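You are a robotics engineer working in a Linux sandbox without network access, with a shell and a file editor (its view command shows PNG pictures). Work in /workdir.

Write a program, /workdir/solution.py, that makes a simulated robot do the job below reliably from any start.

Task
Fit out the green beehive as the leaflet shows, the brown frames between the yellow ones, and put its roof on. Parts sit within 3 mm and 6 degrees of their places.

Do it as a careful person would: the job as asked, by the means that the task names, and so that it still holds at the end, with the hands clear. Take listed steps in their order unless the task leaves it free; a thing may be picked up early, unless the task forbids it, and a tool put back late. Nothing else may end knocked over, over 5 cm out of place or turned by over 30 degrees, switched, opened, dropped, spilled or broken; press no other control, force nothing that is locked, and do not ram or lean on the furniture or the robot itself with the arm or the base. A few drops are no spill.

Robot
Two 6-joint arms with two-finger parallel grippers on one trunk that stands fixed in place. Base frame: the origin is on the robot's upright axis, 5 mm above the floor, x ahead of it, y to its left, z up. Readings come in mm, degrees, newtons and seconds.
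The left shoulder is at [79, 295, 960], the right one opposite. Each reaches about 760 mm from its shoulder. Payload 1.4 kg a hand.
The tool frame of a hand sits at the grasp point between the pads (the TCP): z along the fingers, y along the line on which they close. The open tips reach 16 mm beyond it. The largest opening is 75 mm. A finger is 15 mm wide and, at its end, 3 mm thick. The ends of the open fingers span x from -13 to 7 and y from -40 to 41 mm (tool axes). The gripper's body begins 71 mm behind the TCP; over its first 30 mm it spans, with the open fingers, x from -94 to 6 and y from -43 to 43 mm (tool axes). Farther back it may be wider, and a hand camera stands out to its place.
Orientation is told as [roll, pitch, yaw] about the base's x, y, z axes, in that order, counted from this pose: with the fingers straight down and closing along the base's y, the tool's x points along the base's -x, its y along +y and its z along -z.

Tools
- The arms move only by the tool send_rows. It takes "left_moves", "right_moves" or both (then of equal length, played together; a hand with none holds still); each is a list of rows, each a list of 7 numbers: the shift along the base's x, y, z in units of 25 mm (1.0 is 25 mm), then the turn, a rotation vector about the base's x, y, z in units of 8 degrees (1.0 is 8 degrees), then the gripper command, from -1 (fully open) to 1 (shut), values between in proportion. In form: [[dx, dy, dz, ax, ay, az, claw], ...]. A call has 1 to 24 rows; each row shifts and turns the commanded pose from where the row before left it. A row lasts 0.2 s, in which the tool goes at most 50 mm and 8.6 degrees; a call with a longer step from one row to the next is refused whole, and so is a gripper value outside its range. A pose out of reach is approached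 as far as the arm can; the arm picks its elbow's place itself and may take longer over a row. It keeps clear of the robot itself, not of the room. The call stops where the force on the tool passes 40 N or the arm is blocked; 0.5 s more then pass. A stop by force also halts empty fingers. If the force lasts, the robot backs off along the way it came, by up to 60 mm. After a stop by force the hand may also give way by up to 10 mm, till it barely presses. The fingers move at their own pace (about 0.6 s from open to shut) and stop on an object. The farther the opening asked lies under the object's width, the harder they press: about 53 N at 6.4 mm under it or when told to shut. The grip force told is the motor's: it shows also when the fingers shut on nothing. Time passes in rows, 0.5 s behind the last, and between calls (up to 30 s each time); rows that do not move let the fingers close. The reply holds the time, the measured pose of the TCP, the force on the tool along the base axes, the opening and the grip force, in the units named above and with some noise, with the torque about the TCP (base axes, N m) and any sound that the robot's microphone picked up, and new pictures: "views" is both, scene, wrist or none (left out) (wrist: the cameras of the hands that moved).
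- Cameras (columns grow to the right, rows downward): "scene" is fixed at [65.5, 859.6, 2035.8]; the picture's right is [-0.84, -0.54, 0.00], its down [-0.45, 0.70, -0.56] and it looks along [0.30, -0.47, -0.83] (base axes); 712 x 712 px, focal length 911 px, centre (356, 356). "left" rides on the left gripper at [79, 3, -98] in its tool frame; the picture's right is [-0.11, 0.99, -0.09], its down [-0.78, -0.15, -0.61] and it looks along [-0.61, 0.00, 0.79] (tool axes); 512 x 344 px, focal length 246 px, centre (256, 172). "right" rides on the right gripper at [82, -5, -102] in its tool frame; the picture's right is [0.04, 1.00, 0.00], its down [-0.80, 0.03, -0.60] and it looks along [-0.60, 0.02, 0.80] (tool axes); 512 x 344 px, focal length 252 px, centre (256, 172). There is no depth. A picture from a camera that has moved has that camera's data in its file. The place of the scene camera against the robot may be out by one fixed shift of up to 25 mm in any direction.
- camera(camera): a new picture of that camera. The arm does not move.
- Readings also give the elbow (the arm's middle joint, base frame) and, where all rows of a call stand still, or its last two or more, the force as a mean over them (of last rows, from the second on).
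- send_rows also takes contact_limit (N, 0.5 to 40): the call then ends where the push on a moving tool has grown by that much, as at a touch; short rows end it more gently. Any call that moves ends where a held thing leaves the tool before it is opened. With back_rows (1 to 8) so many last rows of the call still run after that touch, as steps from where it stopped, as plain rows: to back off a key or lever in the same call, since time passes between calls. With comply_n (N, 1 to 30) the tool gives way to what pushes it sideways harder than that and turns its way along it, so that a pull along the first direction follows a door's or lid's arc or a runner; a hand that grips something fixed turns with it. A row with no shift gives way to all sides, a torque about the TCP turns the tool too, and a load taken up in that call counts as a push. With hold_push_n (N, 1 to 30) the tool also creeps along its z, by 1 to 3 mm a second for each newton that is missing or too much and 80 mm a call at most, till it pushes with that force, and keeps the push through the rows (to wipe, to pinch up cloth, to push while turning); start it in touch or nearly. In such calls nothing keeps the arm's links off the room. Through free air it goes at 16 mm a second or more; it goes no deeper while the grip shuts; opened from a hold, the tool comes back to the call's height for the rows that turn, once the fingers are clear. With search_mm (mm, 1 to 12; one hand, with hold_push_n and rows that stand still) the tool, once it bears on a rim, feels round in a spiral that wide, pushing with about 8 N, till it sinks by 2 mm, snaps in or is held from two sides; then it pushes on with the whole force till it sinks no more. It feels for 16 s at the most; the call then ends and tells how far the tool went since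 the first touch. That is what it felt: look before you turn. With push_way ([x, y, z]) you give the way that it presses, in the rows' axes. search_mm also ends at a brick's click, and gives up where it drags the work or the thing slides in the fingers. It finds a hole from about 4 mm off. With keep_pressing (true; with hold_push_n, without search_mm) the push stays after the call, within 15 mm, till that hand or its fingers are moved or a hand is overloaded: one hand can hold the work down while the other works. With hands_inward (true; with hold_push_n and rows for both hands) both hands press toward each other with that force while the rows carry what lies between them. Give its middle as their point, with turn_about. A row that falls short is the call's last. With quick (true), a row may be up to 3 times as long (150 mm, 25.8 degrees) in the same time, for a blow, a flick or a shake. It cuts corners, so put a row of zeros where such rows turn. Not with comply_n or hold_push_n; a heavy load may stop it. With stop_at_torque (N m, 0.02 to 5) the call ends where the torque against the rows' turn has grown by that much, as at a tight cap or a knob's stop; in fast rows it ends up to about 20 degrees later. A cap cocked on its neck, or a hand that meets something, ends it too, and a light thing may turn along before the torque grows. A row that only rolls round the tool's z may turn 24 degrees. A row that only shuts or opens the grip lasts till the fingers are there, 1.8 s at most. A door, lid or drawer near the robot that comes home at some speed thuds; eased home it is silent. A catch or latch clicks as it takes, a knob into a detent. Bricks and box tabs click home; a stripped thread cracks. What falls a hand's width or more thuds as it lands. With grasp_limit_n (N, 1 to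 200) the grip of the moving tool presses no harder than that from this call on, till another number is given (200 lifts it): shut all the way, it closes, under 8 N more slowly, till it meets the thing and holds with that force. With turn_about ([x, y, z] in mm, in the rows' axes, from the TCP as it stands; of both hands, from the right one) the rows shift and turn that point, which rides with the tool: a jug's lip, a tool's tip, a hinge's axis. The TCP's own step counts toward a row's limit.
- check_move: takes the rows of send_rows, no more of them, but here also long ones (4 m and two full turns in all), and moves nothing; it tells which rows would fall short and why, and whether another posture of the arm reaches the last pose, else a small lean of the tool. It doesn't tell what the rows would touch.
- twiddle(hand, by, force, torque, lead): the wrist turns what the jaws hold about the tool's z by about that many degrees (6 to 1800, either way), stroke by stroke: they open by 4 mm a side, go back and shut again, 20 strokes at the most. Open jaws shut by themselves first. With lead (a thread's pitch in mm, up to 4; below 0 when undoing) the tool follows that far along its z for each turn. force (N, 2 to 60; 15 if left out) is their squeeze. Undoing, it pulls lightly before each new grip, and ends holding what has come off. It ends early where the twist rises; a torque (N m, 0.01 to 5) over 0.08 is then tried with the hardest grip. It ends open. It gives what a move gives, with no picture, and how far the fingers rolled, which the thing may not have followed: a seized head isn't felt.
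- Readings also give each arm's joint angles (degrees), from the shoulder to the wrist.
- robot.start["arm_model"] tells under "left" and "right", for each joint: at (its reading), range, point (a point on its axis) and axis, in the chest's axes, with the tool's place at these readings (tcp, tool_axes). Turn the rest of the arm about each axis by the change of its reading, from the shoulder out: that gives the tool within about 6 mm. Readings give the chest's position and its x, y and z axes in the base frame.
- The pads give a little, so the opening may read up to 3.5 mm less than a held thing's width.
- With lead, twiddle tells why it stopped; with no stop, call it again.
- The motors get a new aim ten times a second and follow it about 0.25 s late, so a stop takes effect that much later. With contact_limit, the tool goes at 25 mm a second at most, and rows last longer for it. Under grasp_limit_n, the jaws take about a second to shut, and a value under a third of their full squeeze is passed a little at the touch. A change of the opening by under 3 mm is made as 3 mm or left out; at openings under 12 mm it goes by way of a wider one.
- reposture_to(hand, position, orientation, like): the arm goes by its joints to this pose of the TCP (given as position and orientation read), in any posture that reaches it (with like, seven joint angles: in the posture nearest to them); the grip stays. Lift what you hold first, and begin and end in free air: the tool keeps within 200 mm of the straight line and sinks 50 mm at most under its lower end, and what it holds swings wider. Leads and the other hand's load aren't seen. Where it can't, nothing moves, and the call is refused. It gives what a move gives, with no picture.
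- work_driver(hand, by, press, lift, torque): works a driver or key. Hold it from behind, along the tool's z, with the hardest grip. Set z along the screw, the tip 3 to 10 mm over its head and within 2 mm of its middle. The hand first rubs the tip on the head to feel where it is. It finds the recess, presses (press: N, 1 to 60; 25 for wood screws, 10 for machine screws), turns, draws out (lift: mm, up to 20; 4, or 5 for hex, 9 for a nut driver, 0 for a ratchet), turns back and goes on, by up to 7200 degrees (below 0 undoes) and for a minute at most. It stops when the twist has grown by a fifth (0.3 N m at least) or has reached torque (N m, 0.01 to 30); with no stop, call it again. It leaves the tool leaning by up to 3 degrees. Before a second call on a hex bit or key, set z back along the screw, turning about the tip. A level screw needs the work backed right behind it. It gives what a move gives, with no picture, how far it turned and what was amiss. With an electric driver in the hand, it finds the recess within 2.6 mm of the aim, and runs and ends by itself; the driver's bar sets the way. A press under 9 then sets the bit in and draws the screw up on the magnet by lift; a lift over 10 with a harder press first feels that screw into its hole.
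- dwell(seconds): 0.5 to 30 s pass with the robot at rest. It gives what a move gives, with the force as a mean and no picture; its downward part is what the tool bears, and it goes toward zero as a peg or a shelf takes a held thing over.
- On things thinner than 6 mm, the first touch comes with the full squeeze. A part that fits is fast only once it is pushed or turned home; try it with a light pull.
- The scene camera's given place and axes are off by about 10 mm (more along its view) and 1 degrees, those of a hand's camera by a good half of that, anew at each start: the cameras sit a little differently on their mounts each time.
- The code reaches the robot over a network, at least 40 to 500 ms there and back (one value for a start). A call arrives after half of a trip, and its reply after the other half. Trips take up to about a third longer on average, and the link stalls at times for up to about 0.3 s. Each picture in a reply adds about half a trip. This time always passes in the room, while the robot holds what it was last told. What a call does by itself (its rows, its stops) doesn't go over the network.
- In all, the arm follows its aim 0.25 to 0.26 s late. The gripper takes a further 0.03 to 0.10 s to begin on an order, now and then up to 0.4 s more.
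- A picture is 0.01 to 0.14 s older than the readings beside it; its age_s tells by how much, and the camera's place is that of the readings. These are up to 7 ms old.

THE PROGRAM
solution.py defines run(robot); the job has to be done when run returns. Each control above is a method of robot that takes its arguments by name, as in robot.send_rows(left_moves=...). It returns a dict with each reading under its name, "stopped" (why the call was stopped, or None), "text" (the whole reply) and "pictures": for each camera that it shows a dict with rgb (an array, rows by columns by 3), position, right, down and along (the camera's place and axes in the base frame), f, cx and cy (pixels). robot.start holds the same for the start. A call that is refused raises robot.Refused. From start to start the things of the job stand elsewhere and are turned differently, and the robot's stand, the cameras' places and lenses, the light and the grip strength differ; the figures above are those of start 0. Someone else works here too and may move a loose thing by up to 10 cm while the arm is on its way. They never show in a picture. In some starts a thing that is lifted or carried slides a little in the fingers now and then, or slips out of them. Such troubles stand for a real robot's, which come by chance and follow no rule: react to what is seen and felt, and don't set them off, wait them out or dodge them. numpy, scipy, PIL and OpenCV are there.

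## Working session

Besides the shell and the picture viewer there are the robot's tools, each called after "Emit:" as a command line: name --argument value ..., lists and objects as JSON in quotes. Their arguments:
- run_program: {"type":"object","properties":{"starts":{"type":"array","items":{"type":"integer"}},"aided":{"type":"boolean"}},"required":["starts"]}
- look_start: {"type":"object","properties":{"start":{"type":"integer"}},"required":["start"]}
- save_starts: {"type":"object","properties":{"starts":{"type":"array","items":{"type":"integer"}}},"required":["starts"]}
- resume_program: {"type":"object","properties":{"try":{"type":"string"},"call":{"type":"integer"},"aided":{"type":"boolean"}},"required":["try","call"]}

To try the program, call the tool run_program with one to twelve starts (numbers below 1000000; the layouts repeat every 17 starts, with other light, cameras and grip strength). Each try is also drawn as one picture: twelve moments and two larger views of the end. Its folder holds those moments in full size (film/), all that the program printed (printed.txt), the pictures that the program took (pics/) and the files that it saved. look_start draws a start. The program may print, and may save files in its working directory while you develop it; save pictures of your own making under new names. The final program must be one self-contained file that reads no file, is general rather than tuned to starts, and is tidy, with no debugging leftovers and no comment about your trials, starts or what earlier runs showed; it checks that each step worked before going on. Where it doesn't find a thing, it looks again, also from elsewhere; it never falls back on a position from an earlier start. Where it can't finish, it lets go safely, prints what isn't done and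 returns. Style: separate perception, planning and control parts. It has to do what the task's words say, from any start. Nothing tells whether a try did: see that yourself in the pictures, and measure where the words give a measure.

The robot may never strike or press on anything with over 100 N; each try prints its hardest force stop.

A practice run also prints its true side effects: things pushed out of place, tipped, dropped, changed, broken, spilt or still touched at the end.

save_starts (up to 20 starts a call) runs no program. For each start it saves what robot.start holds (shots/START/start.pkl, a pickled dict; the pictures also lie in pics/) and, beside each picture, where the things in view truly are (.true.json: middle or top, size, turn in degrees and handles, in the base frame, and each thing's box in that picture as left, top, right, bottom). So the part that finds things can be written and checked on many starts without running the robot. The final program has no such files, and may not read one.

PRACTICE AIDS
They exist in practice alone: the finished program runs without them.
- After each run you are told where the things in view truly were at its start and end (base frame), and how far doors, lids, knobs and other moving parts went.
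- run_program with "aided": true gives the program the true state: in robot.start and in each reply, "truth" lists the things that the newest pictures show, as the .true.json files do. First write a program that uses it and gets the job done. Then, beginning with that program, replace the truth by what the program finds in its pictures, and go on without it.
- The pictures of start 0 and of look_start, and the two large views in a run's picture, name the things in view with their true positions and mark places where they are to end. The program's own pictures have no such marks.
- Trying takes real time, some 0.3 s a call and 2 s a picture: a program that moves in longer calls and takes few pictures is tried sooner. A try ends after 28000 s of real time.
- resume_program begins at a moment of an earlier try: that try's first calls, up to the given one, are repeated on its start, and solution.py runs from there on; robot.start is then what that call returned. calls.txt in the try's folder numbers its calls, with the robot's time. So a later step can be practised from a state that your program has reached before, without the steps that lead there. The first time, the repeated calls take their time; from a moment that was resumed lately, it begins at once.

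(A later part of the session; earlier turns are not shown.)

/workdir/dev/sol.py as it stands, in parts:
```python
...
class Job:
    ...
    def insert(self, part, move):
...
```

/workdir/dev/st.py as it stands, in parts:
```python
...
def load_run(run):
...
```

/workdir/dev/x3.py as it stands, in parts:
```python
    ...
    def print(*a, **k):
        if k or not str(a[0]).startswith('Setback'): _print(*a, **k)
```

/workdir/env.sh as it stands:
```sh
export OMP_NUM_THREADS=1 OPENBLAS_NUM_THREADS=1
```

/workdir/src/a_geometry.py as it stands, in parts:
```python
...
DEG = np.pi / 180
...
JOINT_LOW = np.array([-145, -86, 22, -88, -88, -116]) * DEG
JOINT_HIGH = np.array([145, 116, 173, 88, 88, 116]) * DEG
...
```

Emit:
run_program --starts '[139,140,141,142,143,144,145,146,147,148,149,150]' --aided false

```text
start 139: the program ran to its end; ended at 1593 s after 997 calls; force stops 0; side effects: none; picture: runs/027_start139/film.png
truly, at the start (base frame, mm): hive box middle [561.0, 63.0, 803.0], turned -90.0 degrees; honey frame middle [558.0, -193.0, 805.0], turned 81.0 degrees; brood frame middle [552.0, -231.0, 805.0], turned 81.0 degrees; brood frame middle [534.0, -346.0, 805.0], turned -99.0 degrees; honey frame middle [540.0, -308.0, 805.0], turned -99.0 degrees; queen excluder middle [546.0, -269.0, 799.0], turned 81.0 degrees; syrup feeder middle [419.0, 237.0, 773.0], turned 137.0 degrees; cork float middle [304.0, 218.0, 769.0], turned -167.0 degrees; crown board middle [371.0, -301.0, 744.0], turned -87.0 degrees; cell plug middle [321.0, -6.0, 743.0], turned -85.0 degrees; feed bung middle [383.0, 23.0, 743.0], turned -98.0 degrees; hive roof middle [431.0, 419.0, 762.0], turned 5.0 degrees; entrance slide middle [525.0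, 301.0, 767.0], turned -20.0 degrees; vent slide middle [591.0, 304.0, 767.0], turned -179.0 degrees; landing board middle [314.0, 86.0, 742.0], turned -98.0 degrees; frame rest middle [546.0, -269.0, 790.0], turned -99.0 degrees
truly, at the end (base frame, mm): hive box middle [533.0, 76.0, 803.0], turned -77.0 degrees; hive roof middle [549.0, 80.0, 895.0], turned -77.0 degrees; entrance slide middle [455.0, 110.0, 783.0], turned -77.0 degrees; vent slide middle [479.0, 5.0, 783.0], turned -77.0 degrees; landing board middle [442.0, 107.0, 750.0], turned -77.0 degrees; frame rest middle [546.0, -269.0, 790.0], turned -99.0 degrees
calls 998 cpu 260 rss 235

start 140: the program ran to its end; ended at 1602 s after 1031 calls; force stops 0; side effects: none; picture: runs/027_start140/film.png
truly, at the start (base frame, mm): hive box middle [547.0, -77.0, 807.0], turned -69.0 degrees; honey frame middle [466.0, -385.0, 809.0], turned -117.0 degrees; brood frame middle [519.0, -281.0, 809.0], turned -117.0 degrees; brood frame middle [501.0, -316.0, 809.0], turned -117.0 degrees; honey frame middle [449.0, -419.0, 809.0], turned -117.0 degrees; queen excluder middle [484.0, -350.0, 803.0], turned 63.0 degrees; syrup feeder middle [603.0, 197.0, 777.0], turned -119.0 degrees; cork float middle [465.0, 191.0, 773.0], turned -83.0 degrees; crown board middle [302.0, -307.0, 748.0], turned -98.0 degrees; cell plug middle [386.0, -9.0, 747.0], turned -115.0 degrees; feed bung middle [307.0, -59.0, 747.0], turned -85.0 degrees; hive roof middle [568.0, 373.0, 766.0], turned -9.0 degrees; entrance slide middle [345.0, 189.0, 771.0], turned -106.0 degrees; vent slide middle [361.0, 243.0, 771.0], turned -106.0 degrees; landing board middle [412.0, 94.0, 746.0], turned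 -111.0 degrees; frame rest middle [484.0, -350.0, 794.0], turned -117.0 degrees
truly, at the end (base frame, mm): hive box middle [547.0, -76.0, 807.0], turned -69.0 degrees; hive roof middle [561.0, -70.0, 899.0], turned -69.0 degrees; entrance slide middle [465.0, -53.0, 787.0], turned -69.0 degrees; vent slide middle [503.0, -153.0, 787.0], turned -69.0 degrees; landing board middle [453.0, -57.0, 754.0], turned -69.0 degrees; frame rest middle [484.0, -350.0, 794.0], turned -117.0 degrees; slide holder middle [355.0, 216.0, 749.0], turned -105.0 degrees
calls 1032 cpu 251 rss 236

start 141: the program ran to its end; ended at 1880 s after 977 calls; force stops 0; side effects: none; picture: runs/027_start141/film.png
truly, at the start (base frame, mm): hive box middle [564.0, -67.0, 805.0], turned -86.0 degrees; honey frame middle [496.0, -277.0, 806.0], turned 86.0 degrees; brood frame middle [498.0, -239.0, 806.0], turned 86.0 degrees; brood frame middle [490.0, -352.0, 806.0], turned 86.0 degrees; honey frame middle [487.0, -389.0, 806.0], turned 86.0 degrees; queen excluder middle [493.0, -314.0, 801.0], turned 86.0 degrees; syrup feeder middle [582.0, 127.0, 776.0], turned -83.0 degrees; cork float middle [454.0, 164.0, 772.0], turned -112.0 degrees; crown board middle [307.0, -350.0, 747.0], turned -111.0 degrees; cell plug middle [294.0, -134.0, 746.0], turned -97.0 degrees; feed bung middle [342.0, -175.0, 746.0], turned -116.0 degrees; hive roof middle [544.0, 320.0, 765.0], turned 3.0 degrees; entrance slide middle [339.0, 117.0, 770.0], turned 105.0 degrees; vent slide middle [355.0, 164.0, 770.0], turned 81.0 degrees; landing board middle [370.0, -16.0, 745.0], turned -65.0 degrees; slide holder middle [348.0, 146.0, 749.0], turned -99.0 degrees
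truly, at the end (base frame, mm): hive box middle [564.0, -67.0, 805.0], turned -86.0 degrees; hive roof middle [579.0, -66.0, 895.0], turned -86.0 degrees; entrance slide middle [494.0, -21.0, 785.0], turned -86.0 degrees; frame rest middle [493.0, -314.0, 792.0], turned -94.0 degrees; slide holder middle [350.0, 146.0, 749.0], turned -100.0 degrees
Setback: the vent slide is not where it was.
calls 978 cpu 243 rss 236

start 142: the program ran to its end; ended at 1689 s after 1049 calls; force stops 0; side effects: none; picture: runs/027_start142/film.png
truly, at the start (base frame, mm): hive box middle [520.0, 150.0, 800.0], turned -59.0 degrees; honey frame middle [669.0, -55.0, 801.0], turned 63.0 degrees; brood frame middle [619.0, -154.0, 801.0], turned -117.0 degrees; brood frame middle [636.0, -121.0, 801.0], turned 63.0 degrees; honey frame middle [686.0, -22.0, 801.0], turned -117.0 degrees; queen excluder middle [653.0, -88.0, 796.0], turned 63.0 degrees; syrup feeder middle [446.0, 363.0, 771.0], turned 79.0 degrees; cork float middle [603.0, 422.0, 767.0], turned 126.0 degrees; crown board middle [469.0, -202.0, 743.0], turned -77.0 degrees; cell plug middle [444.0, -39.0, 742.0], turned -95.0 degrees; feed bung middle [381.0, -13.0, 742.0], turned -130.0 degrees; hive roof middle [442.0, 544.0, 760.0], turned 36.0 degrees; entrance slide middle [341.0, 251.0, 765.0], turned 113.0 degrees; vent slide middle [314.0, 296.0, 765.0], turned -68.0 degrees; landing board middle [348.0, 155.0, 741.0], turned -75.0 degrees; slide holder middle [329.0, 271.0, 744.0], turned -68.0 degrees
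truly, at the end (base frame, mm): hive box middle [519.0, 150.0, 800.0], turned -59.0 degrees; hive roof middle [532.0, 159.0, 888.0], turned -59.0 degrees; entrance slide middle [438.0, 157.0, 781.0], turned -59.0 degrees; vent slide middle [491.0, 70.0, 781.0], turned -59.0 degrees; landing board middle [427.0, 150.0, 749.0], turned -59.0 degrees; slide holder middle [333.0, 272.0, 744.0], turned -66.0 degrees
calls 1050 cpu 351 rss 236

start 143: the program ran to its end; ended at 1862 s after 1056 calls; force stops 0; side effects: none; picture: runs/027_start143/film.png
truly, at the start (base frame, mm): hive box middle [540.0, -38.0, 819.0], turned -97.0 degrees; honey frame middle [525.0, -322.0, 820.0], turned 72.0 degrees; brood frame middle [513.0, -360.0, 820.0], turned 72.0 degrees; brood frame middle [489.0, -436.0, 820.0], turned 72.0 degrees; honey frame middle [476.0, -474.0, 820.0], turned 72.0 degrees; queen excluder middle [501.0, -398.0, 814.0], turned 72.0 degrees; syrup feeder middle [346.0, 140.0, 788.0], turned 176.0 degrees; cork float middle [617.0, 146.0, 783.0], turned 94.0 degrees; crown board middle [304.0, -356.0, 757.0], turned -98.0 degrees; cell plug middle [291.0, -95.0, 757.0], turned -117.0 degrees; feed bung middle [362.0, -182.0, 757.0], turned -62.0 degrees; hive roof middle [513.0, 320.0, 776.0], turned 3.0 degrees; entrance slide middle [423.0, 168.0, 781.0], turned -180.0 degrees; vent slide middle [488.0, 168.0, 781.0], turned -180.0 degrees; landing board middle [338.0, 6.0, 755.0], turned -104.0 degrees; frame rest middle [501.0, -398.0, 805.0], turned -108.0 degrees
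truly, at the end (base frame, mm): hive box middle [540.0, -38.0, 819.0], turned -97.0 degrees; hive roof middle [557.0, -40.0, 914.0], turned -97.0 degrees; entrance slide middle [477.0, 23.0, 798.0], turned -97.0 degrees; vent slide middle [463.0, -86.0, 798.0], turned -97.0 degrees; landing board middle [464.0, 25.0, 763.0], turned -97.0 degrees; frame rest middle [501.0, -398.0, 805.0], turned -108.0 degrees
Setback: the crown board is not where it was.
Setback: the float does not sit right.
calls 1057 cpu 286 rss 235

start 144: the program ran to its end; ended at 1719 s after 1036 calls; force stops 0; side effects: none; picture: runs/027_start144/film.png
truly, at the start (base frame, mm): hive box middle [554.0, -62.0, 822.0], turned -106.0 degrees; honey frame middle [515.0, -339.0, 823.0], turned 90.0 degrees; brood frame middle [514.0, -461.0, 823.0], turned -90.0 degrees; brood frame middle [514.0, -421.0, 823.0], turned 90.0 degrees; honey frame middle [515.0, -298.0, 823.0], turned -90.0 degrees; queen excluder middle [515.0, -380.0, 817.0], turned 90.0 degrees; syrup feeder middle [609.0, 127.0, 790.0], turned -96.0 degrees; cork float middle [466.0, 176.0, 786.0], turned -104.0 degrees; crown board middle [334.0, -340.0, 759.0], turned -108.0 degrees; cell plug middle [405.0, -124.0, 758.0], turned -90.0 degrees; feed bung middle [304.0, -101.0, 758.0], turned -98.0 degrees; hive roof middle [609.0, 297.0, 778.0], turned -13.0 degrees; entrance slide middle [362.0, 118.0, 783.0], turned -94.0 degrees; vent slide middle [367.0, 180.0, 783.0], turned -94.0 degrees; landing board middle [386.0, -31.0, 757.0], turned -119.0 degrees; frame rest middle [515.0, -380.0, 808.0], turned -90.0 degrees
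truly, at the end (base frame, mm): hive box middle [554.0, -61.0, 822.0], turned -106.0 degrees; hive roof middle [570.0, -66.0, 919.0], turned -106.0 degrees; entrance slide middle [499.0, 10.0, 800.0], turned -106.0 degrees; vent slide middle [468.0, -99.0, 800.0], turned -106.0 degrees; landing board middle [485.0, 15.0, 765.0], turned -106.0 degrees; frame rest middle [515.0, -380.0, 808.0], turned -90.0 degrees; slide holder middle [368.0, 150.0, 759.0], turned -93.0 degrees
calls 1037 cpu 249 rss 235

start 145: the program ran to its end; ended at 1732 s after 962 calls; force stops 0; side effects: none; picture: runs/027_start145/film.png
truly, at the start (base frame, mm): hive box middle [550.0, -103.0, 824.0], turned -98.0 degrees; honey frame middle [498.0, -335.0, 826.0], turned 76.0 degrees; brood frame middle [508.0, -296.0, 826.0], turned 76.0 degrees; brood frame middle [469.0, -452.0, 826.0], turned 76.0 degrees; honey frame middle [479.0, -413.0, 826.0], turned 76.0 degrees; queen excluder middle [488.0, -374.0, 820.0], turned -105.0 degrees; syrup feeder middle [609.0, 170.0, 793.0], turned -102.0 degrees; cork float middle [329.0, 158.0, 789.0], turned 171.0 degrees; crown board middle [293.0, -385.0, 763.0], turned -101.0 degrees; cell plug middle [271.0, -201.0, 762.0], turned -110.0 degrees; feed bung middle [337.0, -74.0, 762.0], turned -128.0 degrees; hive roof middle [500.0, 346.0, 782.0], turned -22.0 degrees; entrance slide middle [470.0, 178.0, 787.0], turned -1.0 degrees; vent slide middle [414.0, 179.0, 787.0], turned -1.0 degrees; landing board middle [317.0, 31.0, 761.0], turned -136.0 degrees; frame rest middle [488.0, -374.0, 811.0], turned -104.0 degrees
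truly, at the end (base frame, mm): hive box middle [550.0, -103.0, 824.0], turned -98.0 degrees; hive roof middle [567.0, -105.0, 920.0], turned -98.0 degrees; entrance slide middle [487.0, -42.0, 804.0], turned -98.0 degrees; vent slide middle [472.0, -152.0, 804.0], turned -98.0 degrees; landing board middle [473.0, -40.0, 769.0], turned -98.0 degrees; frame rest middle [488.0, -374.0, 811.0], turned -104.0 degrees; slide holder middle [436.0, 191.0, 763.0], turned 0.0 degrees
Setback: the float does not sit right.
calls 963 cpu 235 rss 236

start 146: the program ran to its end; ended at 1689 s after 939 calls; force stops 0; side effects: none; picture: runs/027_start146/film.png
truly, at the start (base frame, mm): hive box middle [526.0, -90.0, 810.0], turned -105.0 degrees; honey frame middle [502.0, -384.0, 811.0], turned 109.0 degrees; brood frame middle [541.0, -493.0, 811.0], turned 109.0 degrees; brood frame middle [528.0, -457.0, 811.0], turned 109.0 degrees; honey frame middle [489.0, -348.0, 811.0], turned 109.0 degrees; queen excluder middle [515.0, -420.0, 806.0], turned 109.0 degrees; syrup feeder middle [605.0, 106.0, 780.0], turned -98.0 degrees; cork float middle [451.0, 123.0, 776.0], turned -97.0 degrees; crown board middle [315.0, -383.0, 750.0], turned -91.0 degrees; cell plug middle [370.0, -234.0, 750.0], turned -63.0 degrees; feed bung middle [309.0, -139.0, 750.0], turned -92.0 degrees; hive roof middle [521.0, 297.0, 769.0], turned -30.0 degrees; entrance slide middle [348.0, 94.0, 773.0], turned -102.0 degrees; vent slide middle [360.0, 150.0, 773.0], turned -102.0 degrees; landing board middle [317.0, -2.0, 748.0], turned -106.0 degrees; frame rest middle [515.0, -420.0, 796.0], turned -71.0 degrees
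truly, at the end (base frame, mm): hive box middle [526.0, -89.0, 810.0], turned -105.0 degrees; hive roof middle [541.0, -94.0, 902.0], turned -105.0 degrees; entrance slide middle [474.0, -22.0, 790.0], turned -105.0 degrees; vent slide middle [446.0, -125.0, 790.0], turned -105.0 degrees; landing board middle [460.0, -19.0, 756.0], turned -105.0 degrees; frame rest middle [515.0, -420.0, 796.0], turned -71.0 degrees; slide holder middle [359.0, 123.0, 751.0], turned -99.0 degrees
calls 940 cpu 259 rss 236

start 147: the program ran to its end; ended at 1920 s after 1000 calls; force stops 0; side effects: none; picture: runs/027_start147/film.png
truly, at the start (base frame, mm): hive box middle [590.0, -105.0, 812.0], turned -134.0 degrees; honey frame middle [566.0, -413.0, 814.0], turned -118.0 degrees; brood frame middle [584.0, -379.0, 814.0], turned 62.0 degrees; brood frame middle [530.0, -480.0, 814.0], turned 62.0 degrees; honey frame middle [512.0, -513.0, 814.0], turned 62.0 degrees; queen excluder middle [548.0, -446.0, 808.0], turned 62.0 degrees; syrup feeder middle [672.0, 80.0, 783.0], turned -87.0 degrees; cork float middle [543.0, 66.0, 779.0], turned -104.0 degrees; crown board middle [351.0, -370.0, 754.0], turned -107.0 degrees; cell plug middle [332.0, -158.0, 753.0], turned -87.0 degrees; feed bung middle [394.0, -102.0, 753.0], turned -114.0 degrees; hive roof middle [602.0, 272.0, 772.0], turned 1.0 degrees; entrance slide middle [422.0, 72.0, 777.0], turned -102.0 degrees; vent slide middle [435.0, 131.0, 777.0], turned -102.0 degrees; landing board middle [389.0, -17.0, 752.0], turned -90.0 degrees; frame rest middle [548.0, -446.0, 799.0], turned -118.0 degrees
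truly, at the end (base frame, mm): hive box middle [573.0, -130.0, 812.0], turned -119.0 degrees; hive roof middle [585.0, -138.0, 903.0], turned 61.0 degrees; entrance slide middle [539.0, -53.0, 792.0], turned -119.0 degrees; vent slide middle [488.0, -146.0, 792.0], turned -119.0 degrees; landing board middle [528.0, -48.0, 760.0], turned -119.0 degrees; frame rest middle [548.0, -446.0, 799.0], turned -118.0 degrees
Setback: the float does not sit right.
calls 1001 cpu 242 rss 236

start 148: the program ran to its end; ended at 2159 s after 1219 calls; force stops 1, the hardest at 40 N; side effects: none; picture: runs/027_start148/film.png
truly, at the start (base frame, mm): hive box middle [522.0, 79.0, 816.0], turned -73.0 degrees; honey frame middle [593.0, -148.0, 817.0], turned 111.0 degrees; brood frame middle [607.0, -185.0, 817.0], turned 111.0 degrees; brood frame middle [650.0, -296.0, 817.0], turned -69.0 degrees; honey frame middle [635.0, -259.0, 817.0], turned -69.0 degrees; queen excluder middle [621.0, -222.0, 811.0], turned 111.0 degrees; syrup feeder middle [384.0, 273.0, 785.0], turned 72.0 degrees; cork float middle [535.0, 312.0, 781.0], turned 81.0 degrees; crown board middle [412.0, -230.0, 754.0], turned -77.0 degrees; cell plug middle [306.0, 15.0, 754.0], turned -87.0 degrees; feed bung middle [312.0, -90.0, 754.0], turned -116.0 degrees; hive roof middle [432.0, 514.0, 773.0], turned 17.0 degrees; entrance slide middle [284.0, 216.0, 778.0], turned -79.0 degrees; vent slide middle [273.0, 278.0, 778.0], turned -79.0 degrees; landing board middle [329.0, 104.0, 752.0], turned -85.0 degrees; slide holder middle [284.0, 248.0, 755.0], turned -79.0 degrees
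truly, at the end (base frame, mm): hive box middle [585.0, 69.0, 816.0], turned -59.0 degrees; hive roof middle [599.0, 78.0, 910.0], turned -58.0 degrees; entrance slide middle [498.0, 77.0, 795.0], turned -59.0 degrees; vent slide middle [555.0, -17.0, 795.0], turned -59.0 degrees; landing board middle [486.0, 70.0, 761.0], turned -59.0 degrees; slide holder middle [283.0, 248.0, 755.0], turned -79.0 degrees
Setback: the hive has been moved.
Setback: the left arm was stopped: stopped in row 15 (left hand): the force on the tool passed its limit at 40 N (the readings are from after the stop); the commanded pose is now the measured one.
calls 1220 cpu 426 rss 236

start 149: the program ran to its end; ended at 1916 s after 1003 calls; force stops 0; side effects: none; picture: runs/027_start149/film.png
truly, at the start (base frame, mm): hive box middle [470.0, 195.0, 805.0], turned -70.0 degrees; honey frame middle [601.0, -32.0, 807.0], turned 134.0 degrees; brood frame middle [575.0, -6.0, 807.0], turned 134.0 degrees; brood frame middle [652.0, -86.0, 807.0], turned 134.0 degrees; honey frame middle [677.0, -113.0, 807.0], turned 134.0 degrees; queen excluder middle [626.0, -59.0, 801.0], turned 134.0 degrees; syrup feeder middle [247.0, 282.0, 776.0], turned 15.0 degrees; cork float middle [350.0, 340.0, 773.0], turned -80.0 degrees; crown board middle [436.0, -172.0, 748.0], turned -65.0 degrees; cell plug middle [294.0, 18.0, 748.0], turned -68.0 degrees; feed bung middle [407.0, -17.0, 748.0], turned -95.0 degrees; hive roof middle [318.0, 467.0, 766.0], turned 15.0 degrees; entrance slide middle [448.0, 374.0, 771.0], turned -166.0 degrees; vent slide middle [506.0, 388.0, 771.0], turned -166.0 degrees; landing board middle [324.0, 97.0, 746.0], turned -91.0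 degrees; slide holder middle [478.0, 376.0, 750.0], turned -166.0 degrees
truly, at the end (base frame, mm): hive box middle [471.0, 195.0, 805.0], turned -70.0 degrees; hive roof middle [485.0, 201.0, 893.0], turned -70.0 degrees; entrance slide middle [393.0, 218.0, 786.0], turned -70.0 degrees; vent slide middle [428.0, 122.0, 786.0], turned -70.0 degrees; landing board middle [380.0, 214.0, 754.0], turned -70.0 degrees; slide holder middle [481.0, 374.0, 750.0], turned -165.0 degrees
Setback: the left arm was stopped: stopped in row 8 (left hand): the held thing left the tool; the commanded pose is now the measured one.
Setback: the roof is not where it was.
calls 1004 cpu 292 rss 236

start 150: the program ran to its end; ended at 1569 s after 963 calls; force stops 0; side effects: none; picture: runs/027_start150/film.png
truly, at the start (base frame, mm): hive box middle [539.0, -72.0, 812.0], turned -85.0 degrees; honey frame middle [499.0, -342.0, 814.0], turned 79.0 degrees; brood frame middle [492.0, -379.0, 814.0], turned 79.0 degrees; brood frame middle [471.0, -489.0, 814.0], turned -101.0 degrees; honey frame middle [478.0, -452.0, 814.0], turned -101.0 degrees; queen excluder middle [485.0, -415.0, 808.0], turned 79.0 degrees; syrup feeder middle [617.0, 106.0, 783.0], turned -87.0 degrees; cork float middle [501.0, 201.0, 779.0], turned -122.0 degrees; crown board middle [294.0, -402.0, 755.0], turned -100.0 degrees; cell plug middle [280.0, -176.0, 754.0], turned -85.0 degrees; feed bung middle [327.0, -124.0, 754.0], turned -118.0 degrees; hive roof middle [634.0, 286.0, 772.0], turned -28.0 degrees; entrance slide middle [368.0, 93.0, 777.0], turned -102.0 degrees; vent slide middle [381.0, 154.0, 777.0], turned -102.0 degrees; landing board middle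 [337.0, -37.0, 753.0], turned -100.0 degrees; frame rest middle [485.0, -415.0, 799.0], turned -101.0 degrees
truly, at the end (base frame, mm): hive box middle [539.0, -71.0, 812.0], turned -85.0 degrees; hive roof middle [554.0, -69.0, 901.0], turned -85.0 degrees; entrance slide middle [470.0, -29.0, 793.0], turned -85.0 degrees; vent slide middle [478.0, -130.0, 793.0], turned -85.0 degrees; landing board middle [457.0, -29.0, 761.0], turned -86.0 degrees; frame rest middle [485.0, -415.0, 799.0], turned -101.0 degrees
calls 964 cpu 214 rss 236
```

```bash
cd /workdir; . ./env.sh; for r in 143 145 147; do echo == $r; grep -n -i "float" runs/027_start$r/trace.txt | cut -d: -f2- | cut -c1-170; done; echo; grep -n -B8 -A8 "SETBACK" runs/027_start148/trace.txt | cut -c1-170
```

```text
== 143
270 MOVE ('float', 'l60 w12 [0.0 0.0 70.1]', 8.0, 'seat') cpu 101 sim 450 wall 764
285    before grasp [-0.5 0.2 0.2 -0.4 -0.3 0.3] gap 24.5 float:78/124
288    lifted [-1.1 -0.2 -0.2 -0.3 -0.2 0.3] gap 11.5 float:82/101
301     hover 83.1 aim [0. 0.] [-0.1 -0.5 87.3] [0.1 0.1 -0.2] max 87.4 hive:82/278,85/229 float:81/80,75/59
304     stroke [0.6 0.3 77.0] [0.4 -0.5 -0.0] max 77.5 hive:83/286,86/226 float:82/93,71/39
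309     home None [0.5 0.6 0.4] [-0.1 -0.0 0.0] max 0.5 hive:87/111,86/197 float:-,-
314   SEATED float [0.6 -0.8 -0.1 -0.0 -0.1 0.1] hive:87/240,86/233 feede:-,69/27
725 sought float 0.71/74 True [ 548. -119.   95.]
725   SEATED float [2.3 -1.0 -0.1 -0.1 -0.0 -0.1] hive:82/333,82/355,86/364 feede:71/130,65/30,78/49
725 SETBACK the float does not sit right
725 MOVE ('float', 'r36 w12 [0.0 0.0 70.1]', 1.4, 'seat') cpu 197 sim 1195 wall 1573
735    before grasp [-1.1 -0.6 -0.0 0.3 -0.3 -0.0] gap 19.8 hive:85/177 feede:71/13 float:-
737    lifted [-0.6 0.0 -0.9 0.0 0.1 0.0] gap 11.2 float:-
748     centred [0.4 -0.6 1.0] [-0.5 -0.4 0.1] max 1.5 hive:85/183,83/351 float:-,-
753   SEATED float [0.5 -0.4 -0.0 0.1 0.0 -0.0] hive:84/245,83/364 feede:67/66,60/13
769 sought float 0.61/53 False [ 550. -118.   95.]
779 sought float 0.66/100 True [ 550. -118.   95.]
779   SEATED float [0.9 -0.3 -0.2 0.1 -0.0 0.3] hive:83/404,85/288,82/299,83/293,83/431,82/277 feede:71/98,80/24,71/47,71/221,78/53,78/36
== 145
286 MOVE ('float', 'r32 w12 [0.0 0.0 70.5]', 0.6, 'seat') cpu 96 sim 510 wall 769
299    before grasp [0.4 0.7 1.2 -0.0 -0.1 -0.0] gap 34.5 float:82/160
302    lifted [-0.8 0.2 0.9 -0.1 0.5 0.1] gap 11.4 float:81/124
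316     hover 83.5 aim [0. 0.] [0.7 -0.2 89.8] [-0.4 -0.2 -0.1] max 90.2 hive:84/366,79/338 float:81/130,71/49
319     stroke [1.0 -0.9 75.7] [-0.5 -0.0 -0.0] max 76.1 hive:84/378,78/343 float:81/82,79/24
324     home None [0.1 -0.9 0.2] [-0.4 -0.2 -0.0] max 0.6 hive:83/316,77/291 float:56/4,-
329   SEATED float [0.0 -0.2 0.0 0.1 0.0 -0.1] hive:84/438,78/322 feede:76/97,71/42
628 sought float 0.66/62 True [ 557. -191.   96.]
628   SEATED float [2.2 0.3 -0.1 -0.1 -0.2 0.0] hive:84/377,86/334,82/327 feede:73/79,73/33,75/32
628 SETBACK the float does not sit right
628 MOVE ('float', 'r32 w12 [0.0 0.0 70.4]', 0.7, 'seat') cpu 164 sim 1081 wall 1406
640    before grasp [0.2 -0.5 -0.5 -0.1 0.1 -0.0] gap 20.6 hive:84/191 feede:68/33 float:52/8
642    lifted [0.4 0.0 -0.8 -0.0 -1.5 0.0] gap 11.6 float:55/4
654     centred [0.4 -2.1 2.0] [-0.7 0.0 -0.1] max 2.6 hive:83/207,80/344 float:56/4,8/1
661     centred [0.6 -2.2 2.3] [-0.3 0.1 0.0] max 2.5 hive:82/209,80/343 float:49/5,8/2
668     centred [0.7 -2.4 1.8] [-1.0 -0.2 -0.2] max 2.7 hive:83/206,80/344 float:56/4,21/3
673   SEATED float [-0.4 -0.1 -0.1 0.2 0.1 0.3] hive:82/339,81/364 feede:70/113,54/24
696 sought float 0.71/44 True [ 558. -189.   95.]
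696   SEATED float [-0.3 0.3 0.0 0.1 0.2 -0.5] hive:84/461,86/300,84/388 feede:78/121,80/25,76/27
== 147
333 MOVE ('float', 'r44 w12 [0.0 0.0 66.9]', 2.5, 'seat') cpu 106 sim 630 wall 888
349    before grasp [-0.8 0.6 -0.3 -0.1 0.1 0.1] gap 33.3 float:85/152
352    lifted [-1.1 0.3 -0.6 -0.1 0.1 -0.2] gap 11.0 float:85/132
366     hover 79.3 aim [0. 0.] [-0.8 -1.6 87.1] [-0.2 0.3 -0.2] max 87.4 hive:83/356,84/323 float:84/116,81/39
373     stroke [-0.1 0.6 78.6] [1.2 0.5 -0.0] max 79.8 hive:85/417,83/317 float:83/117,71/29
376     hover 79.3 aim [ 0.  -0.4] [0.5 -0.9 83.2] [0.3 0.4 -0.1] max 83.5 hive:84/385,84/322 float:83/118,79/34
379     stroke [-0.7 0.0 73.1] [0.9 1.3 -0.2] max 74.2 hive:84/418,83/310 float:83/100,70/27
384     home None [0.2 -0.5 1.0] [-0.4 -0.3 -0.1] max 1.4 hive:89/131,78/267 float:-,24/2
389   SEATED float [-1.5 0.3 -0.0 0.0 -0.0 -0.1] hive:83/324,83/280 feede:74/37,76/32
399 sought float 0.64/82 True [ 549. -208.   91.]
399   SEATED float [-1.7 1.7 -0.1 -0.1 0.2 -0.1] hive:85/585,87/403,86/435 feede:70/52,73/25,79/132
399 SETBACK the float does not sit right
399 MOVE ('float', 'r28 w12 [0.0 0.0 66.9]', 0.5, 'seat') cpu 119 sim 758 wall 1024
408    before grasp [0.0 0.3 0.8 -0.1 -0.3 -0.3] gap 19.0 hive:84/347 feede:75/32 float:51/4
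410    lifted [0.4 0.0 0.8 0.0 -0.2 0.0] gap 10.6 float:-
418     centred [-0.8 0.2 1.7] [-0.3 0.2 -0.0] max 2.0 hive:85/363,83/267 float:-,-
423   SEATED float [-0.8 0.6 -0.1 -0.1 0.0 -0.3] hive:85/478,83/280 feede:80/95,76/35
759 sought float 0.70/57 True [ 549. -206.   91.]
759   SEATED float [-1.2 0.9 -0.1 0.1 0.1 0.3] hive:86/402,84/356,85/405 feede:76/55,79/88,80/24

1-45 survey []
2-45 MOVE ('landing board', 'l-0 w10 [0.0 -22.3 16.8]', 0.6, 'seat') cpu 49 sim 86 wall 298
3-51 shifted? hive 2 True [ 92. -10.  -0.]
4:52 SETBACK the hive has been moved
5-52 MOVE ('hive', 'l40 w17 [-5.2 -65.1 128.0]', 2.1, 'haul') cpu 53 sim 126 wall 332
6-68    before grasp [1.0 -0.3 1.1 0.1 0.1 -0.1] gap 38.9 hive:75/216
7-74 hauled [ 3.9  5.2  0.   0.   0.  -0.9]
8-74 MOVE ('landing board', 'l16 w10 [0.0 -22.2 16.8]', 1.1, 'seat') cpu 55 sim 161 wall 367
9-86    before grasp [1.0 0.1 0.1 0.6 -0.1 0.3] gap 32.4 landi:78/118
10-89    lifted [1.0 -0.2 0.1 0.7 -0.1 -0.0] gap 9.4 landi:82/110
11-95 lookout [23. 21. 89. 48. 19. 84.]
12-103     hover 33.8 aim [0.  2.8] [-0.1 2.6 37.9] [0.3 0.2 0.1] max 38.0 hive:80/372,80/335 landi:81/110,79/30
--
198-943     home 0 [-1.1 0.5 1.3] [0.1 0.2 -0.0] max 1.9 hive:75/108,83/227 crown:73/127,76/76
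199-948 examine 0.62/180 0.71/174
200-948   SEATED crown board [-1.2 0.4 -0.1 0.2 0.3 -0.0] hive:74/94,83/226
201-948 MOVE ('feed bung', 'l52 w41 [0.0 0.0 21.9]', 11.1, 'seat') cpu 264 sim 1541 wall 2049
202-959 shifted? feed bung 2 False [0. 0. 0.]
203-962    before grasp [0.0 0.6 0.4 -0.1 -0.4 -0.2] gap 63.4 feed :40/12
204-965    lifted [0.2 -0.2 -0.5 -0.0 -1.4 0.1] gap 40.7 feed :74/53
205-970 HEARD/STOPPED None stopped in row 15 (left hand): the force on the tool passed its limit at 40 N (the readings are from after the stop); the commanded pose is now
206:971 SETBACK the left arm was stopped: stopped in row 15 (left hand): the force on the tool passed its limit at 40 N (the readings are from after the stop); the comman
207-971 MOVE ('feed bung', 'l50 w42 [0.1 -0.7 21.5]', 21.8, 'r156 w41 [0.0 0.0 21.9]') cpu 370 sim 1610 wall 2220
208-993    before grasp [0.6 -0.4 -0.0 0.9 -0.3 0.0] gap 63.0 feed :72/57
209-998 MOVE ('feed bung', 'r155 w43 [-2.1 -0.3 22.1]', 12.0, 'l60 w41 [0.0 0.0 21.9]') cpu 377 sim 1681 wall 2311
210-1011 shifted? rack 2 True [-1.  1. -0.]
211-1020    before grasp [-0.4 -1.3 0.3 0.5 -0.1 0.2] gap 62.6 feed :71/17
212-1025 MOVE ('feed bung', 'l63 w42 [0.3 -0.7 22.1]', 7.7, 'seat') cpu 380 sim 1729 wall 2359
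213-1033 lookout [ 16.   9. 118.  -9.  18.  71.]
214-1039 shifted? rack 3 True [ 1. -0. -0.]
```

```bash
cd /workdir; . ./env.sh; cat tmp/cl.py; cat tmp/fo.py; cat dev/st.py; python - <<'E'
import sys; sys.path.insert(0,'/workdir/dev')
from st import *
d,calls,notes,ev=load_run('027_start148')
for i in range(963,974):
    c=calls[i]
    if c[0]=='camera': print(i,c[0],c[1]); continue
    r=c[2]
    print(i,c[0],[ (k,len(v)) for k,v in c[1].items() if 'moves' in k], r if isinstance(r,str) else (r['left_position'],r['left_orientation'],r['left_force'],r['left_joint angles'],r['stopped']))
E
```

```text
# clearance of an arm from each thing at logged calls: run a b hand
import sys; sys.path.insert(0,'/workdir/dev')
from st import *
np.set_printoptions(precision=1,suppress=True,linewidth=200)
run=sys.argv[1].replace('_','_start'); a,b,h=int(sys.argv[2]),int(sys.argv[3]),sys.argv[4]
W,_,_=state(run,a); calls=load_run(run)[1]; arm=W.arms[h]
for i in range(a,b+1):
    r=calls[i][2]
    if calls[i][0]!='send_rows' or h+'_moves' not in calls[i][1]: continue
    q=read_joints(r,h); m,rad=arm.balls(q,r[h+'_finger_gap']); T=arm.frames(q)[6]; out=[]
    for t in W.known():
        if t.parent is arm: continue
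        d=t.shape.distance(carry(inverse(t.pose),m)/t.scale)*t.scale-rad; k=d.argmin(); out.append((round(d[k],1),t.name,k,carry(inverse(T),m[k:k+1])[0],rad[k]))
    out.sort(key=lambda o:o[0]); print(i,T[:3,3],q/DEG,'F',np.array(r[h+'_force']),'low',round((m[:,2]-rad).min()),*out[0])
# re-run _follow on logged pictures: run i j name
import sys; sys.path.insert(0,'/workdir/dev')
from st import *
run=sys.argv[1].replace('_','_start'); idx=eval(sys.argv[2])
for seed in range(4):
    W,p,_=state(run,idx[0],False); pics=[]
    for i in idx:
        pics.append(picture_at(W,run,i)); pics[-1].surface_mean=load_run(run)[2][i][5]
    E=Eyes.__new__(Eyes); E.world=W; E.tracker=Tracker(W); E.tracker.random=np.random.default_rng(seed)
    t=next((t for t in W.named(sys.argv[3]) if isinstance(t.parent,ArmModel)),W[sys.argv[3]]); p0=t.pose
    f=E._follow(pics,[t,W['hive']])
    print([f'{x[t].share:.2f}/{x[t].expected:.0f}' for x in f if t in x],(twist_of(inverse(p0)@t.pose)/np.repeat((1,DEG),3)).round(1))
tile([overlay(W,p,1.2,mask=False) for p in pics],2)
import sys,zlib,functools; sys.path.insert(0,'/workdir/dev')
from rp import *
@functools.cache
def load_run(run):
    d=glob.glob(f'/workdir/runs/{run}')[0]; L=pickle.load(open(d+'/log.pkl','rb')); notes={}
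    files={c:sorted(glob.glob(f'{d}/pics/*_{c}.png'),key=lambda f:int(f.split('/')[-1].split('_')[0])) for c in('left','right','scene')}
    for _,_,r in L['calls']:
        if isinstance(r,dict):
            for c,p in r['pictures'].items(): p['file']=files[c].pop(0) if files[c] else None
    with open(d+'/notes.pkl','rb') as f:
        while True:
            try: n=pickle.load(f)
            except EOFError: break
            notes[n[0]]=n
    return d,L['calls'],notes,L['events']
def world_from(st):
    W=World(); n=len(st['mean']); W.belief.mean=st['mean'].copy(); c=np.zeros((n,n)); c[np.triu_indices(n)]=st['cov']; W.belief.cov=c+c.T-np.diag(np.diag(c))
    for t,(name,p,a,m) in zip(W.things,st['things']): t.name,t.anchor,t.misses=name,a,m; t.parent=None if p is None else W.arms[p] if isinstance(p,str) else W.things[p]
    W.table=st['table']; W.scene_camera.anchor=st['scene']; W.scene_camera.parent=W.base
    for h,(j,g,p,m,*x) in st['arms'].items(): W.arms[h].posture=Posture(j,g,p,*x); W.arms[h].camera_mount=m
    return W
def picture_at(W,run,i):
    d,calls,notes,_=load_run(run); c,p=next(iter(with_rgb(d,i,calls[i][2])['pictures'].items()))
    E=Eyes.__new__(Eyes); E.world=W; E.palettes={}
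    return E.develop({**p,'camera':c,'postures':{h:a.posture for h,a in W.arms.items()}})
def state(run,i,after=True):
    d,calls,notes,_=load_run(run); i=max(k for k in notes if k<=i); _,cam,st,mean,*x=notes[i]
    W=world_from(pickle.loads(zlib.decompress(st)))
    for h,q in (x[0].items() if x else ()): W.arms[h].posture=Posture(**q)
    pic=picture_at(W,run,i)
    if x: pic.surface_mean=x[1]
    if after: W.belief.mean=mean.copy()
    return W,pic,calls[i][2].get('truth')
def pictures_of(W,run,idx):
    d,calls,notes,_=load_run(run); out=[]; E=Eyes.__new__(Eyes); E.world=W; E.palettes={}
    for i in idx:
        if calls[i][0]!='camera': continue
        r=next(calls[k][2] for k in range(i,-1,-1) if isinstance(calls[k][2],dict) and 'left_position' in calls[k][2]); c,p=next(iter(with_rgb(d,i,calls[i][2])['pictures'].items()))
        out.append(E.develop({**p,'camera':c,'postures':{h:Posture(read_joints(r,h),r[h+'_finger_gap']) for h in SIDES}})); out[-1].call=i
        pal=next((n[5] for n in notes.values() if n[1]==c and len(n)>5),None)
        if pal is not None: out[-1].surface_mean[2:]=pal[2:]
    return out
if __name__=='__main__':
    sc=float(sys.argv[1]); ims=[]
    for a in sys.argv[2:]:
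        run,i=a.split(':'); W,pic,_=state(run.replace('_','_start'),int(i)); ims.append(overlay(W,pic,sc,mask=False))
    tile(ims,max(1,min(len(ims),int(1600/512/sc))),labels=sys.argv[2:])
963 send_rows [('left_moves', 5)] ([308.0, -89.6, 776.2], [-1.8, -54.1, -89.0], [-0.8, -0.1, 0.4], [48.2, 37.6, 0.0, 121.6, -24.5, 56.5, -27.4], None)
964 send_rows [('left_moves', 8)] ([309.1, -87.4, 814.3], [-1.8, -54.0, -88.8], [0.2, 1.1, -0.7], [47.9, 30.6, 0.0, 121.1, -16.8, 56.4, -27.6], None)
965 camera {'camera': 'left'}
966 camera {'camera': 'scene'}
967 send_rows [('left_moves', 20)] ([619.0, -69.6, 978.4], [1.3, -60.8, -49.5], [0.6, -0.4, 0.1], [30.3, 55.0, 0.0, 43.4, 22.0, 74.6, -9.6], None)
968 camera {'camera': 'left'}
969 camera {'camera': 'scene'}
970 send_rows [('left_moves', 15)] ([658.4, 17.6, 912.4], [-8.1, -48.4, -23.6], [-11.4, 5.4, -1.8], [23.1, 67.3, 0.0, 26.9, 37.4, 81.5, -0.3], 'stopped in row 15 (left hand): the force on the tool passed its limit at 40 N (the readings are from after the stop); the commanded pose is now the measured one')
971 reposture_to [] ([664.2, 15.4, 924.0], [-8.1, -50.5, -23.5], [-1.3, 1.7, 4.1], [23.1, 67.6, 0.0, 24.9, 37.1, 81.5, -0.3], None)
972 camera {'camera': 'scene'}
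973 send_rows [('left_moves', 19)] ([414.8, -37.1, 963.8], [-56.3, -5.9, 24.9], [2.1, -0.7, -0.1], [31.1, 16.6, 0.0, 112.4, -1.6, 65.3, 65.2], None)
```

```bash
cd /workdir; . ./env.sh; python - <<'E'
import sys; sys.path.insert(0,'/workdir/dev')
from st import *
np.set_printoptions(precision=2,suppress=True,linewidth=200)
d,calls,notes,ev=load_run('027_start148')
print(np.array(calls[970][1]['left_moves']))
print(calls[970][2]['text'])
print(JOINT_LOW/DEG,JOINT_HIGH/DEG)
E
python tmp/cl.py 027_148 967 973 left; python dev/st.py 1.4 027_148:968; sed -n 1,206p src/a_geometry.py | sed -n 110,206p
```

```text
[[ 0.18  0.2  -0.08  0.03  0.06  0.14  1.  ]
 [ 0.39  0.47 -0.2   0.07  0.16  0.35  1.  ]
 [ 0.47  0.69 -0.28  0.09  0.21  0.48  1.  ]
 [ 0.43  0.79 -0.32  0.1   0.22  0.52  1.  ]
 [ 0.32  0.77 -0.29  0.08  0.18  0.48  1.  ]
 [ 0.02  0.65 -0.18  0.04  0.08  0.35  1.  ]
 [-0.85  0.39 -1.44  0.34  0.78  0.02  1.  ]
 [-0.85  0.39 -1.44  0.34  0.78  0.02  1.  ]
 [-0.85  0.39 -1.44  0.34  0.78  0.02  1.  ]
 [-0.85  0.39 -1.44  0.34  0.78  0.02  1.  ]
 [-0.85  0.39 -1.44  0.34  0.78  0.02  1.  ]
 [-0.85  0.39 -1.44  0.34  0.78  0.02  1.  ]
 [-0.85  0.39 -1.44  0.34  0.78  0.02  1.  ]
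 [-0.85  0.39 -1.44  0.34  0.78  0.02  1.  ]
 [-0.    0.   -0.    0.    0.    0.    1.  ]]
time: 1608.4
left_position: [658.4, 17.6, 912.4]
left_orientation: [-8.1, -48.4, -23.6]
left_force: [-11.4, 5.4, -1.8]
left_torque: [-0.09, -0.1, -0.01]
left_finger_gap: 40.7
left_grip_force: 59.3
left_joint angles: [23.1, 67.3, 0.0, 26.9, 37.4, 81.5, -0.3]
left_elbow: [301.8, 196.1, 1061.9]
left hand out of reach, approached as far as the arm can: row 14 (row 14: the arm can't take that pose from this posture; short by 6.0 mm and 1.0 degrees)
right_position: [226.7, -467.1, 999.6]
right_orientation: [0.1, -2.0, -45.5]
right_force: [-1.2, 0.6, -0.1]
right_torque: [-0.02, -0.02, 0.02]
right_finger_gap: 4.3
right_grip_force: 0.2
right_joint angles: [-45.2, -0.1, 0.0, 99.9, 78.2, 89.9, 0.3]
right_elbow: [73.9, -314.0, 1223.8]
left joints allow a turn about the tool's z of: [120.0, -120.0]
chest position: [-0.2, 0.0, 959.8]
chest axes: [[1.0, -0.0002, 0.0002], [0.0002, 1.0, 0.0], [-0.0002, 0.0, 1.0]]
stops so far: 1, the hardest at 40 N
stopped in row 15 (left hand): the force on the tool passed its limit at 40 N (the readings are from after the stop); the commanded pose is now the measured one
[-145.  -86.   22.  -88.  -88. -116.] [145. 116. 173.  88.  88. 116.]
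967 [618.8 -72.9 226.9] [-30.3  55.   43.4  22.  -15.4  -9.6] F [ 0.6 -0.4  0.1] low 174 47.7 hive 126 [  86.    8. -120.] 20.0
970 [657.1  14.6 163.1] [-23.2  67.3  26.9  37.4  -8.5  -0.3] F [-11.4   5.4  -1.8] low 147 -1.4 crown board 23 [ 4.4 21.8 14.8] 1.45
973 [413.8 -40.4 214.4] [-31.1  16.6 112.4  -1.6 -24.7  65.2] F [ 2.1 -0.7 -0.1] low 174 90.6 hive 92 [-85.6  31.9 -58. ] 11.523076923076923
MASSES = [(1, (0, 0, 132), 1.47), (2, (-54, 0, 122), 0.98), (3, (-55, 0, 62), 0.47),
          (4, (0, 0, 0), 0.40), (5, (0, 0, 75), 0.55)]
FULL_GAP = 75.0
PAD_MIDDLE = np.array([-1.5, 0, 9])
# Sections through a finger in the tool frame: z, x of its back and its front, and its thickness.
FINGER = np.array([[16.3, -5.7, 5.1, 2.3], [9, -12.8, 7.1, 2.3], [0, -20, 6.7, 4.2], [-10, -27.4, 6.7, 5.9],
                   [-20, -36.5, 7.1, 9.1], [-30, -49, 7.2, 13.4], [-40, -63, 7.2, 17.6],
                   [-49, -93, 7.2, 21.2], [-62, -94, 7.2, 23]])


def link_frames(joints):
    """The frames of the six links and of the tool, from the foot of the arm."""
    frame, frames = np.eye(4), []
    for index, (offset, axis, sense) in enumerate(LINKS):
        step = turned(axis, sense * joints[..., index])
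        step[..., :3, 3] = offset
        frame = frame @ step
        frames.append(frame)
    return np.stack(frames + [frame @ FLANGE_TO_TOOL], -3)


def joint_twists(frames):
    """One row for each joint: the twist that a turn of it gives, in the frame that `frames` are in."""
    axes = np.stack([sense * frames[..., i, :3, axis] for i, (_, axis, sense) in enumerate(LINKS)], -2)
    return np.concatenate([np.cross(frames[..., :6, :3, 3], axes), axes], -1)


def gravity_torques(frames):
    """The torque in N m that the arm's own weight puts on each joint."""
    twists = joint_twists(frames)
    torques = np.zeros(twists.shape[:-1])
    for link, place, mass in MASSES:
        point = carry(frames[..., link, :, :], np.array([place]))
        rise = twists[..., 2] + twists[..., 3] * point[..., 1] - twists[..., 4] * point[..., 0]
        torques[..., :link + 1] -= 9.81e-3 * mass * rise[..., :link + 1]
    return torques


def solve_joints(tool):
    """The joint angles for tool poses told from the foot of the arm; NaN where they are too far."""
    wrist = (tool @ inverse(FLANGE_TO_TOOL))[..., :3, 3]
    swing = np.arctan2(wrist[..., 1], wrist[..., 0])
    in_plane = turned(2, -swing) @ tool
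    pitch = np.arctan2(in_plane[..., 0, 2], in_plane[..., 2, 2]) % (2 * np.pi)
    out = length(wrist[..., :2]) - 20 - 74 * np.sin(pitch)
    up = wrist[..., 2] - 74 * np.cos(pitch)
    upper, fore = 264, np.hypot(60, 245)
    cosine = (out ** 2 + up ** 2 - upper ** 2 - fore ** 2) / (2 * upper * fore)
    bend = np.arccos(np.where(np.abs(cosine) > 1.05, np.nan, np.clip(cosine, -1, 1)))
    shoulder = np.arctan2(out, up) - np.arctan2(fore * np.sin(bend), upper + fore * cosine)
    elbow = bend + np.arctan2(60, 245)
    rest = turned(1, -pitch) @ in_plane
    return np.stack([swing, shoulder, elbow, pitch - shoulder - elbow,
                     np.arctan2(rest[..., 1, 2], rest[..., 2, 2]),
                     np.arctan2(rest[..., 0, 1], rest[..., 0, 0])], -1)


def joint_room(joints):
    """How far the joint nearest to a limit is from it; negative where there is no such posture."""
    return np.nan_to_num(np.minimum(joints - JOINT_LOW, JOINT_HIGH - joints).min(-1), nan=-1.0)


def ball_row(first, last, radius, count):
    return np.c_[np.linspace(first, last, count), np.full(count, radius)]


def gripper_balls(gap, hand):
    """Balls (x, y, z, radius) in the tool frame that fill the gripper and its camera."""
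    balls = []
    for z in (14.8, 10, 5, 0, -6, -13, -21, -30, -41, -58):
        back, front, thickness = (np.interp(-z, -FINGER[:, 0], FINGER[:, i]) for i in (1, 2, 3))
        radius = thickness / 2 + 0.3
        for side in BOTH_WAYS:
            y = side * (gap / 2 + radius)
            balls.append(ball_row((back + 0.7 * radius, y, z), (front - 0.8 * radius, y, z), radius, 4))
    balls += [ball_row((-85, y, -80), (-3, y, -80), 12, 5) for y in (-32, -11, 11, 32)]
    housing = (86, 8 * SIDES[hand], -120)
    balls += [ball_row((-44, 0, -105), (-44, 0, -170), 32, 3), [[-82, 0, -97, 16]],
              ball_row((0, 3 * SIDES[hand], -122), housing, 8, 6), [[*housing, 20]]]
    return np.vstack(balls)


def gripper_blocks(gap):
    """Corner sets in the tool frame whose convex hulls cover the fingers and their carriage."""
    blocks = [grid((-94, 8), np.multiply(BOTH_WAYS, max(52, gap / 2 + 26)), (-60, -90))]
    for side in BOTH_WAYS:
        sections = [grid((back, front), (side * gap / 2, side * (gap / 2 + thickness)), (z,))
                    for z, back, front, thickness in FINGER]
        blocks += [np.vstack(pair) for pair in zip(sections, sections[1:])]
    return blocks


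LINK_BALLS = {1: ball_row((0, 0, 0), (0, 0, 264), 46, 7),
              2: ball_row((-60, 0, 40), (-60, 0, 245), 40, 6),
              3: np.array([[0, 0, 35, 36], [-45, 0, 45, 36], [-68, 0, 74, 40]])}
# The bench that bears the arms, in the base frame: lowest and highest corner.
TRUNK = np.array([[-200.0, -460, 805], [160, 460, 895]])
```

View /workdir/tmp/a.png

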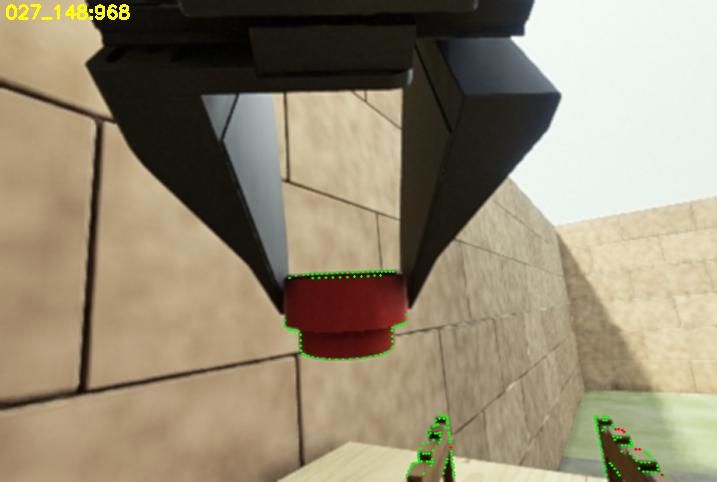

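```bash
cd /workdir; . ./env.sh; grep -n "JOINT_LOW\|joint_room\|isfinite\|pinv" src/*.py; sed -n 95,110p src/a_geometry.py; cat dev/ed.py
```

```text
src/a_geometry.py:107:JOINT_LOW = np.array([-145, -86, 22, -88, -88, -116]) * DEG
src/a_geometry.py:167:def joint_room(joints):
src/a_geometry.py:169:    return np.nan_to_num(np.minimum(joints - JOINT_LOW, JOINT_HIGH - joints).min(-1), nan=-1.0)
src/e_planning.py:107:        return np.clip(joints + spread * self.random.normal(size=(count, 6)), JOINT_LOW + 4 * DEG, JOINT_HIGH - 4 * DEG)
src/e_planning.py:112:        return next(iter(raised[joint_room(raised) > 3 * DEG]), joints)
src/e_planning.py:391:    room, stretch = joint_room(joints) / DEG, np.maximum(0, 60 - joints[..., 2] / DEG)
src/e_planning.py:460:        lowest = poses[max(np.argmin((gaps > 0) & (joint_room(joints) > 0)) - 1, 0)]
src/e_planning.py:492:            if np.isfinite(least_cost(moves)):
src/e_planning.py:544:        good = np.flatnonzero(joint_room(joints) > 5 * DEG)[:600]
src/e_planning.py:596:                if np.isfinite(cost)]
src/e_planning.py:602:        some = np.isfinite(costs)
src/e_planning.py:669:        for tried, i in enumerate(np.argsort(rough)[:min(60, np.isfinite(rough).sum())]):
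src/e_planning.py:691:                if np.isfinite(costs[i].min()) and self._can_meet(part, poses[i], (giver, taker)):
src/g_control.py:44:        return np.linalg.pinv(joint_twists(placed(-frames[6, :3, 3]) @ frames).T)
src/g_control.py:124:        for pose in link_frames(np.clip(aims, JOINT_LOW - 4 * DEG * (np.arange(6) == 2), JOINT_HIGH))[:, 6]:
src/g_control.py:156:        if not np.isfinite(path).all():
src/h_job.py:215:        for margin in (24, 15, 8) * bool(np.isfinite(joints).all()):


# ======================================================================================================
# Models: the robot
# ======================================================================================================

SIDES = {'left': 1, 'right': -1}
SHOULDERS = {hand: np.array([60.0, 300 * side, 960]) for hand, side in SIDES.items()}
# For each joint: the offset from the joint before, the axis, and the sense of the turn.
LINKS = [((0, 0, 0), 2, 1), ((20, 0, 0), 1, 1), ((0, 0, 264), 1, 1),
         ((-60, 0, 245), 1, 1), ((0, 0, 74), 0, -1), ((0, 0, 0), 2, -1)]
FLANGE_TO_TOOL = placed((44, 0, 166.3))
JOINT_LOW = np.array([-145, -86, 22, -88, -88, -116]) * DEG
JOINT_HIGH = np.array([145, 116, 173, 88, 88, 116]) * DEG
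# The link that bears a mass, the mass's place on it, and its kilograms.
MASSES = [(1, (0, 0, 132), 1.47), (2, (-54, 0, 122), 0.98), (3, (-55, 0, 62), 0.47),
import glob
def rep(f,*pairs):
    p=glob.glob(f'/workdir/src/{f}_*.py')[0] if len(f)==1 else f
    s=open(p).read()
    for a,b in zip(pairs[::2],pairs[1::2]):
        assert s.count(a)==1,(s.count(a),a)
        s=s.replace(a,b)
    open(p,'w').write(s)
def span(f,a,b,new):
    p=glob.glob(f'/workdir/src/{f}_*.py')[0] if len(f)==1 else f
    s=open(p).read(); assert s.count(a)==1,(s.count(a),a)
    i=s.index(a); j=s.index(b,i) if b else len(s)
    open(p,'w').write(s[:i]+new+s[j:])
```

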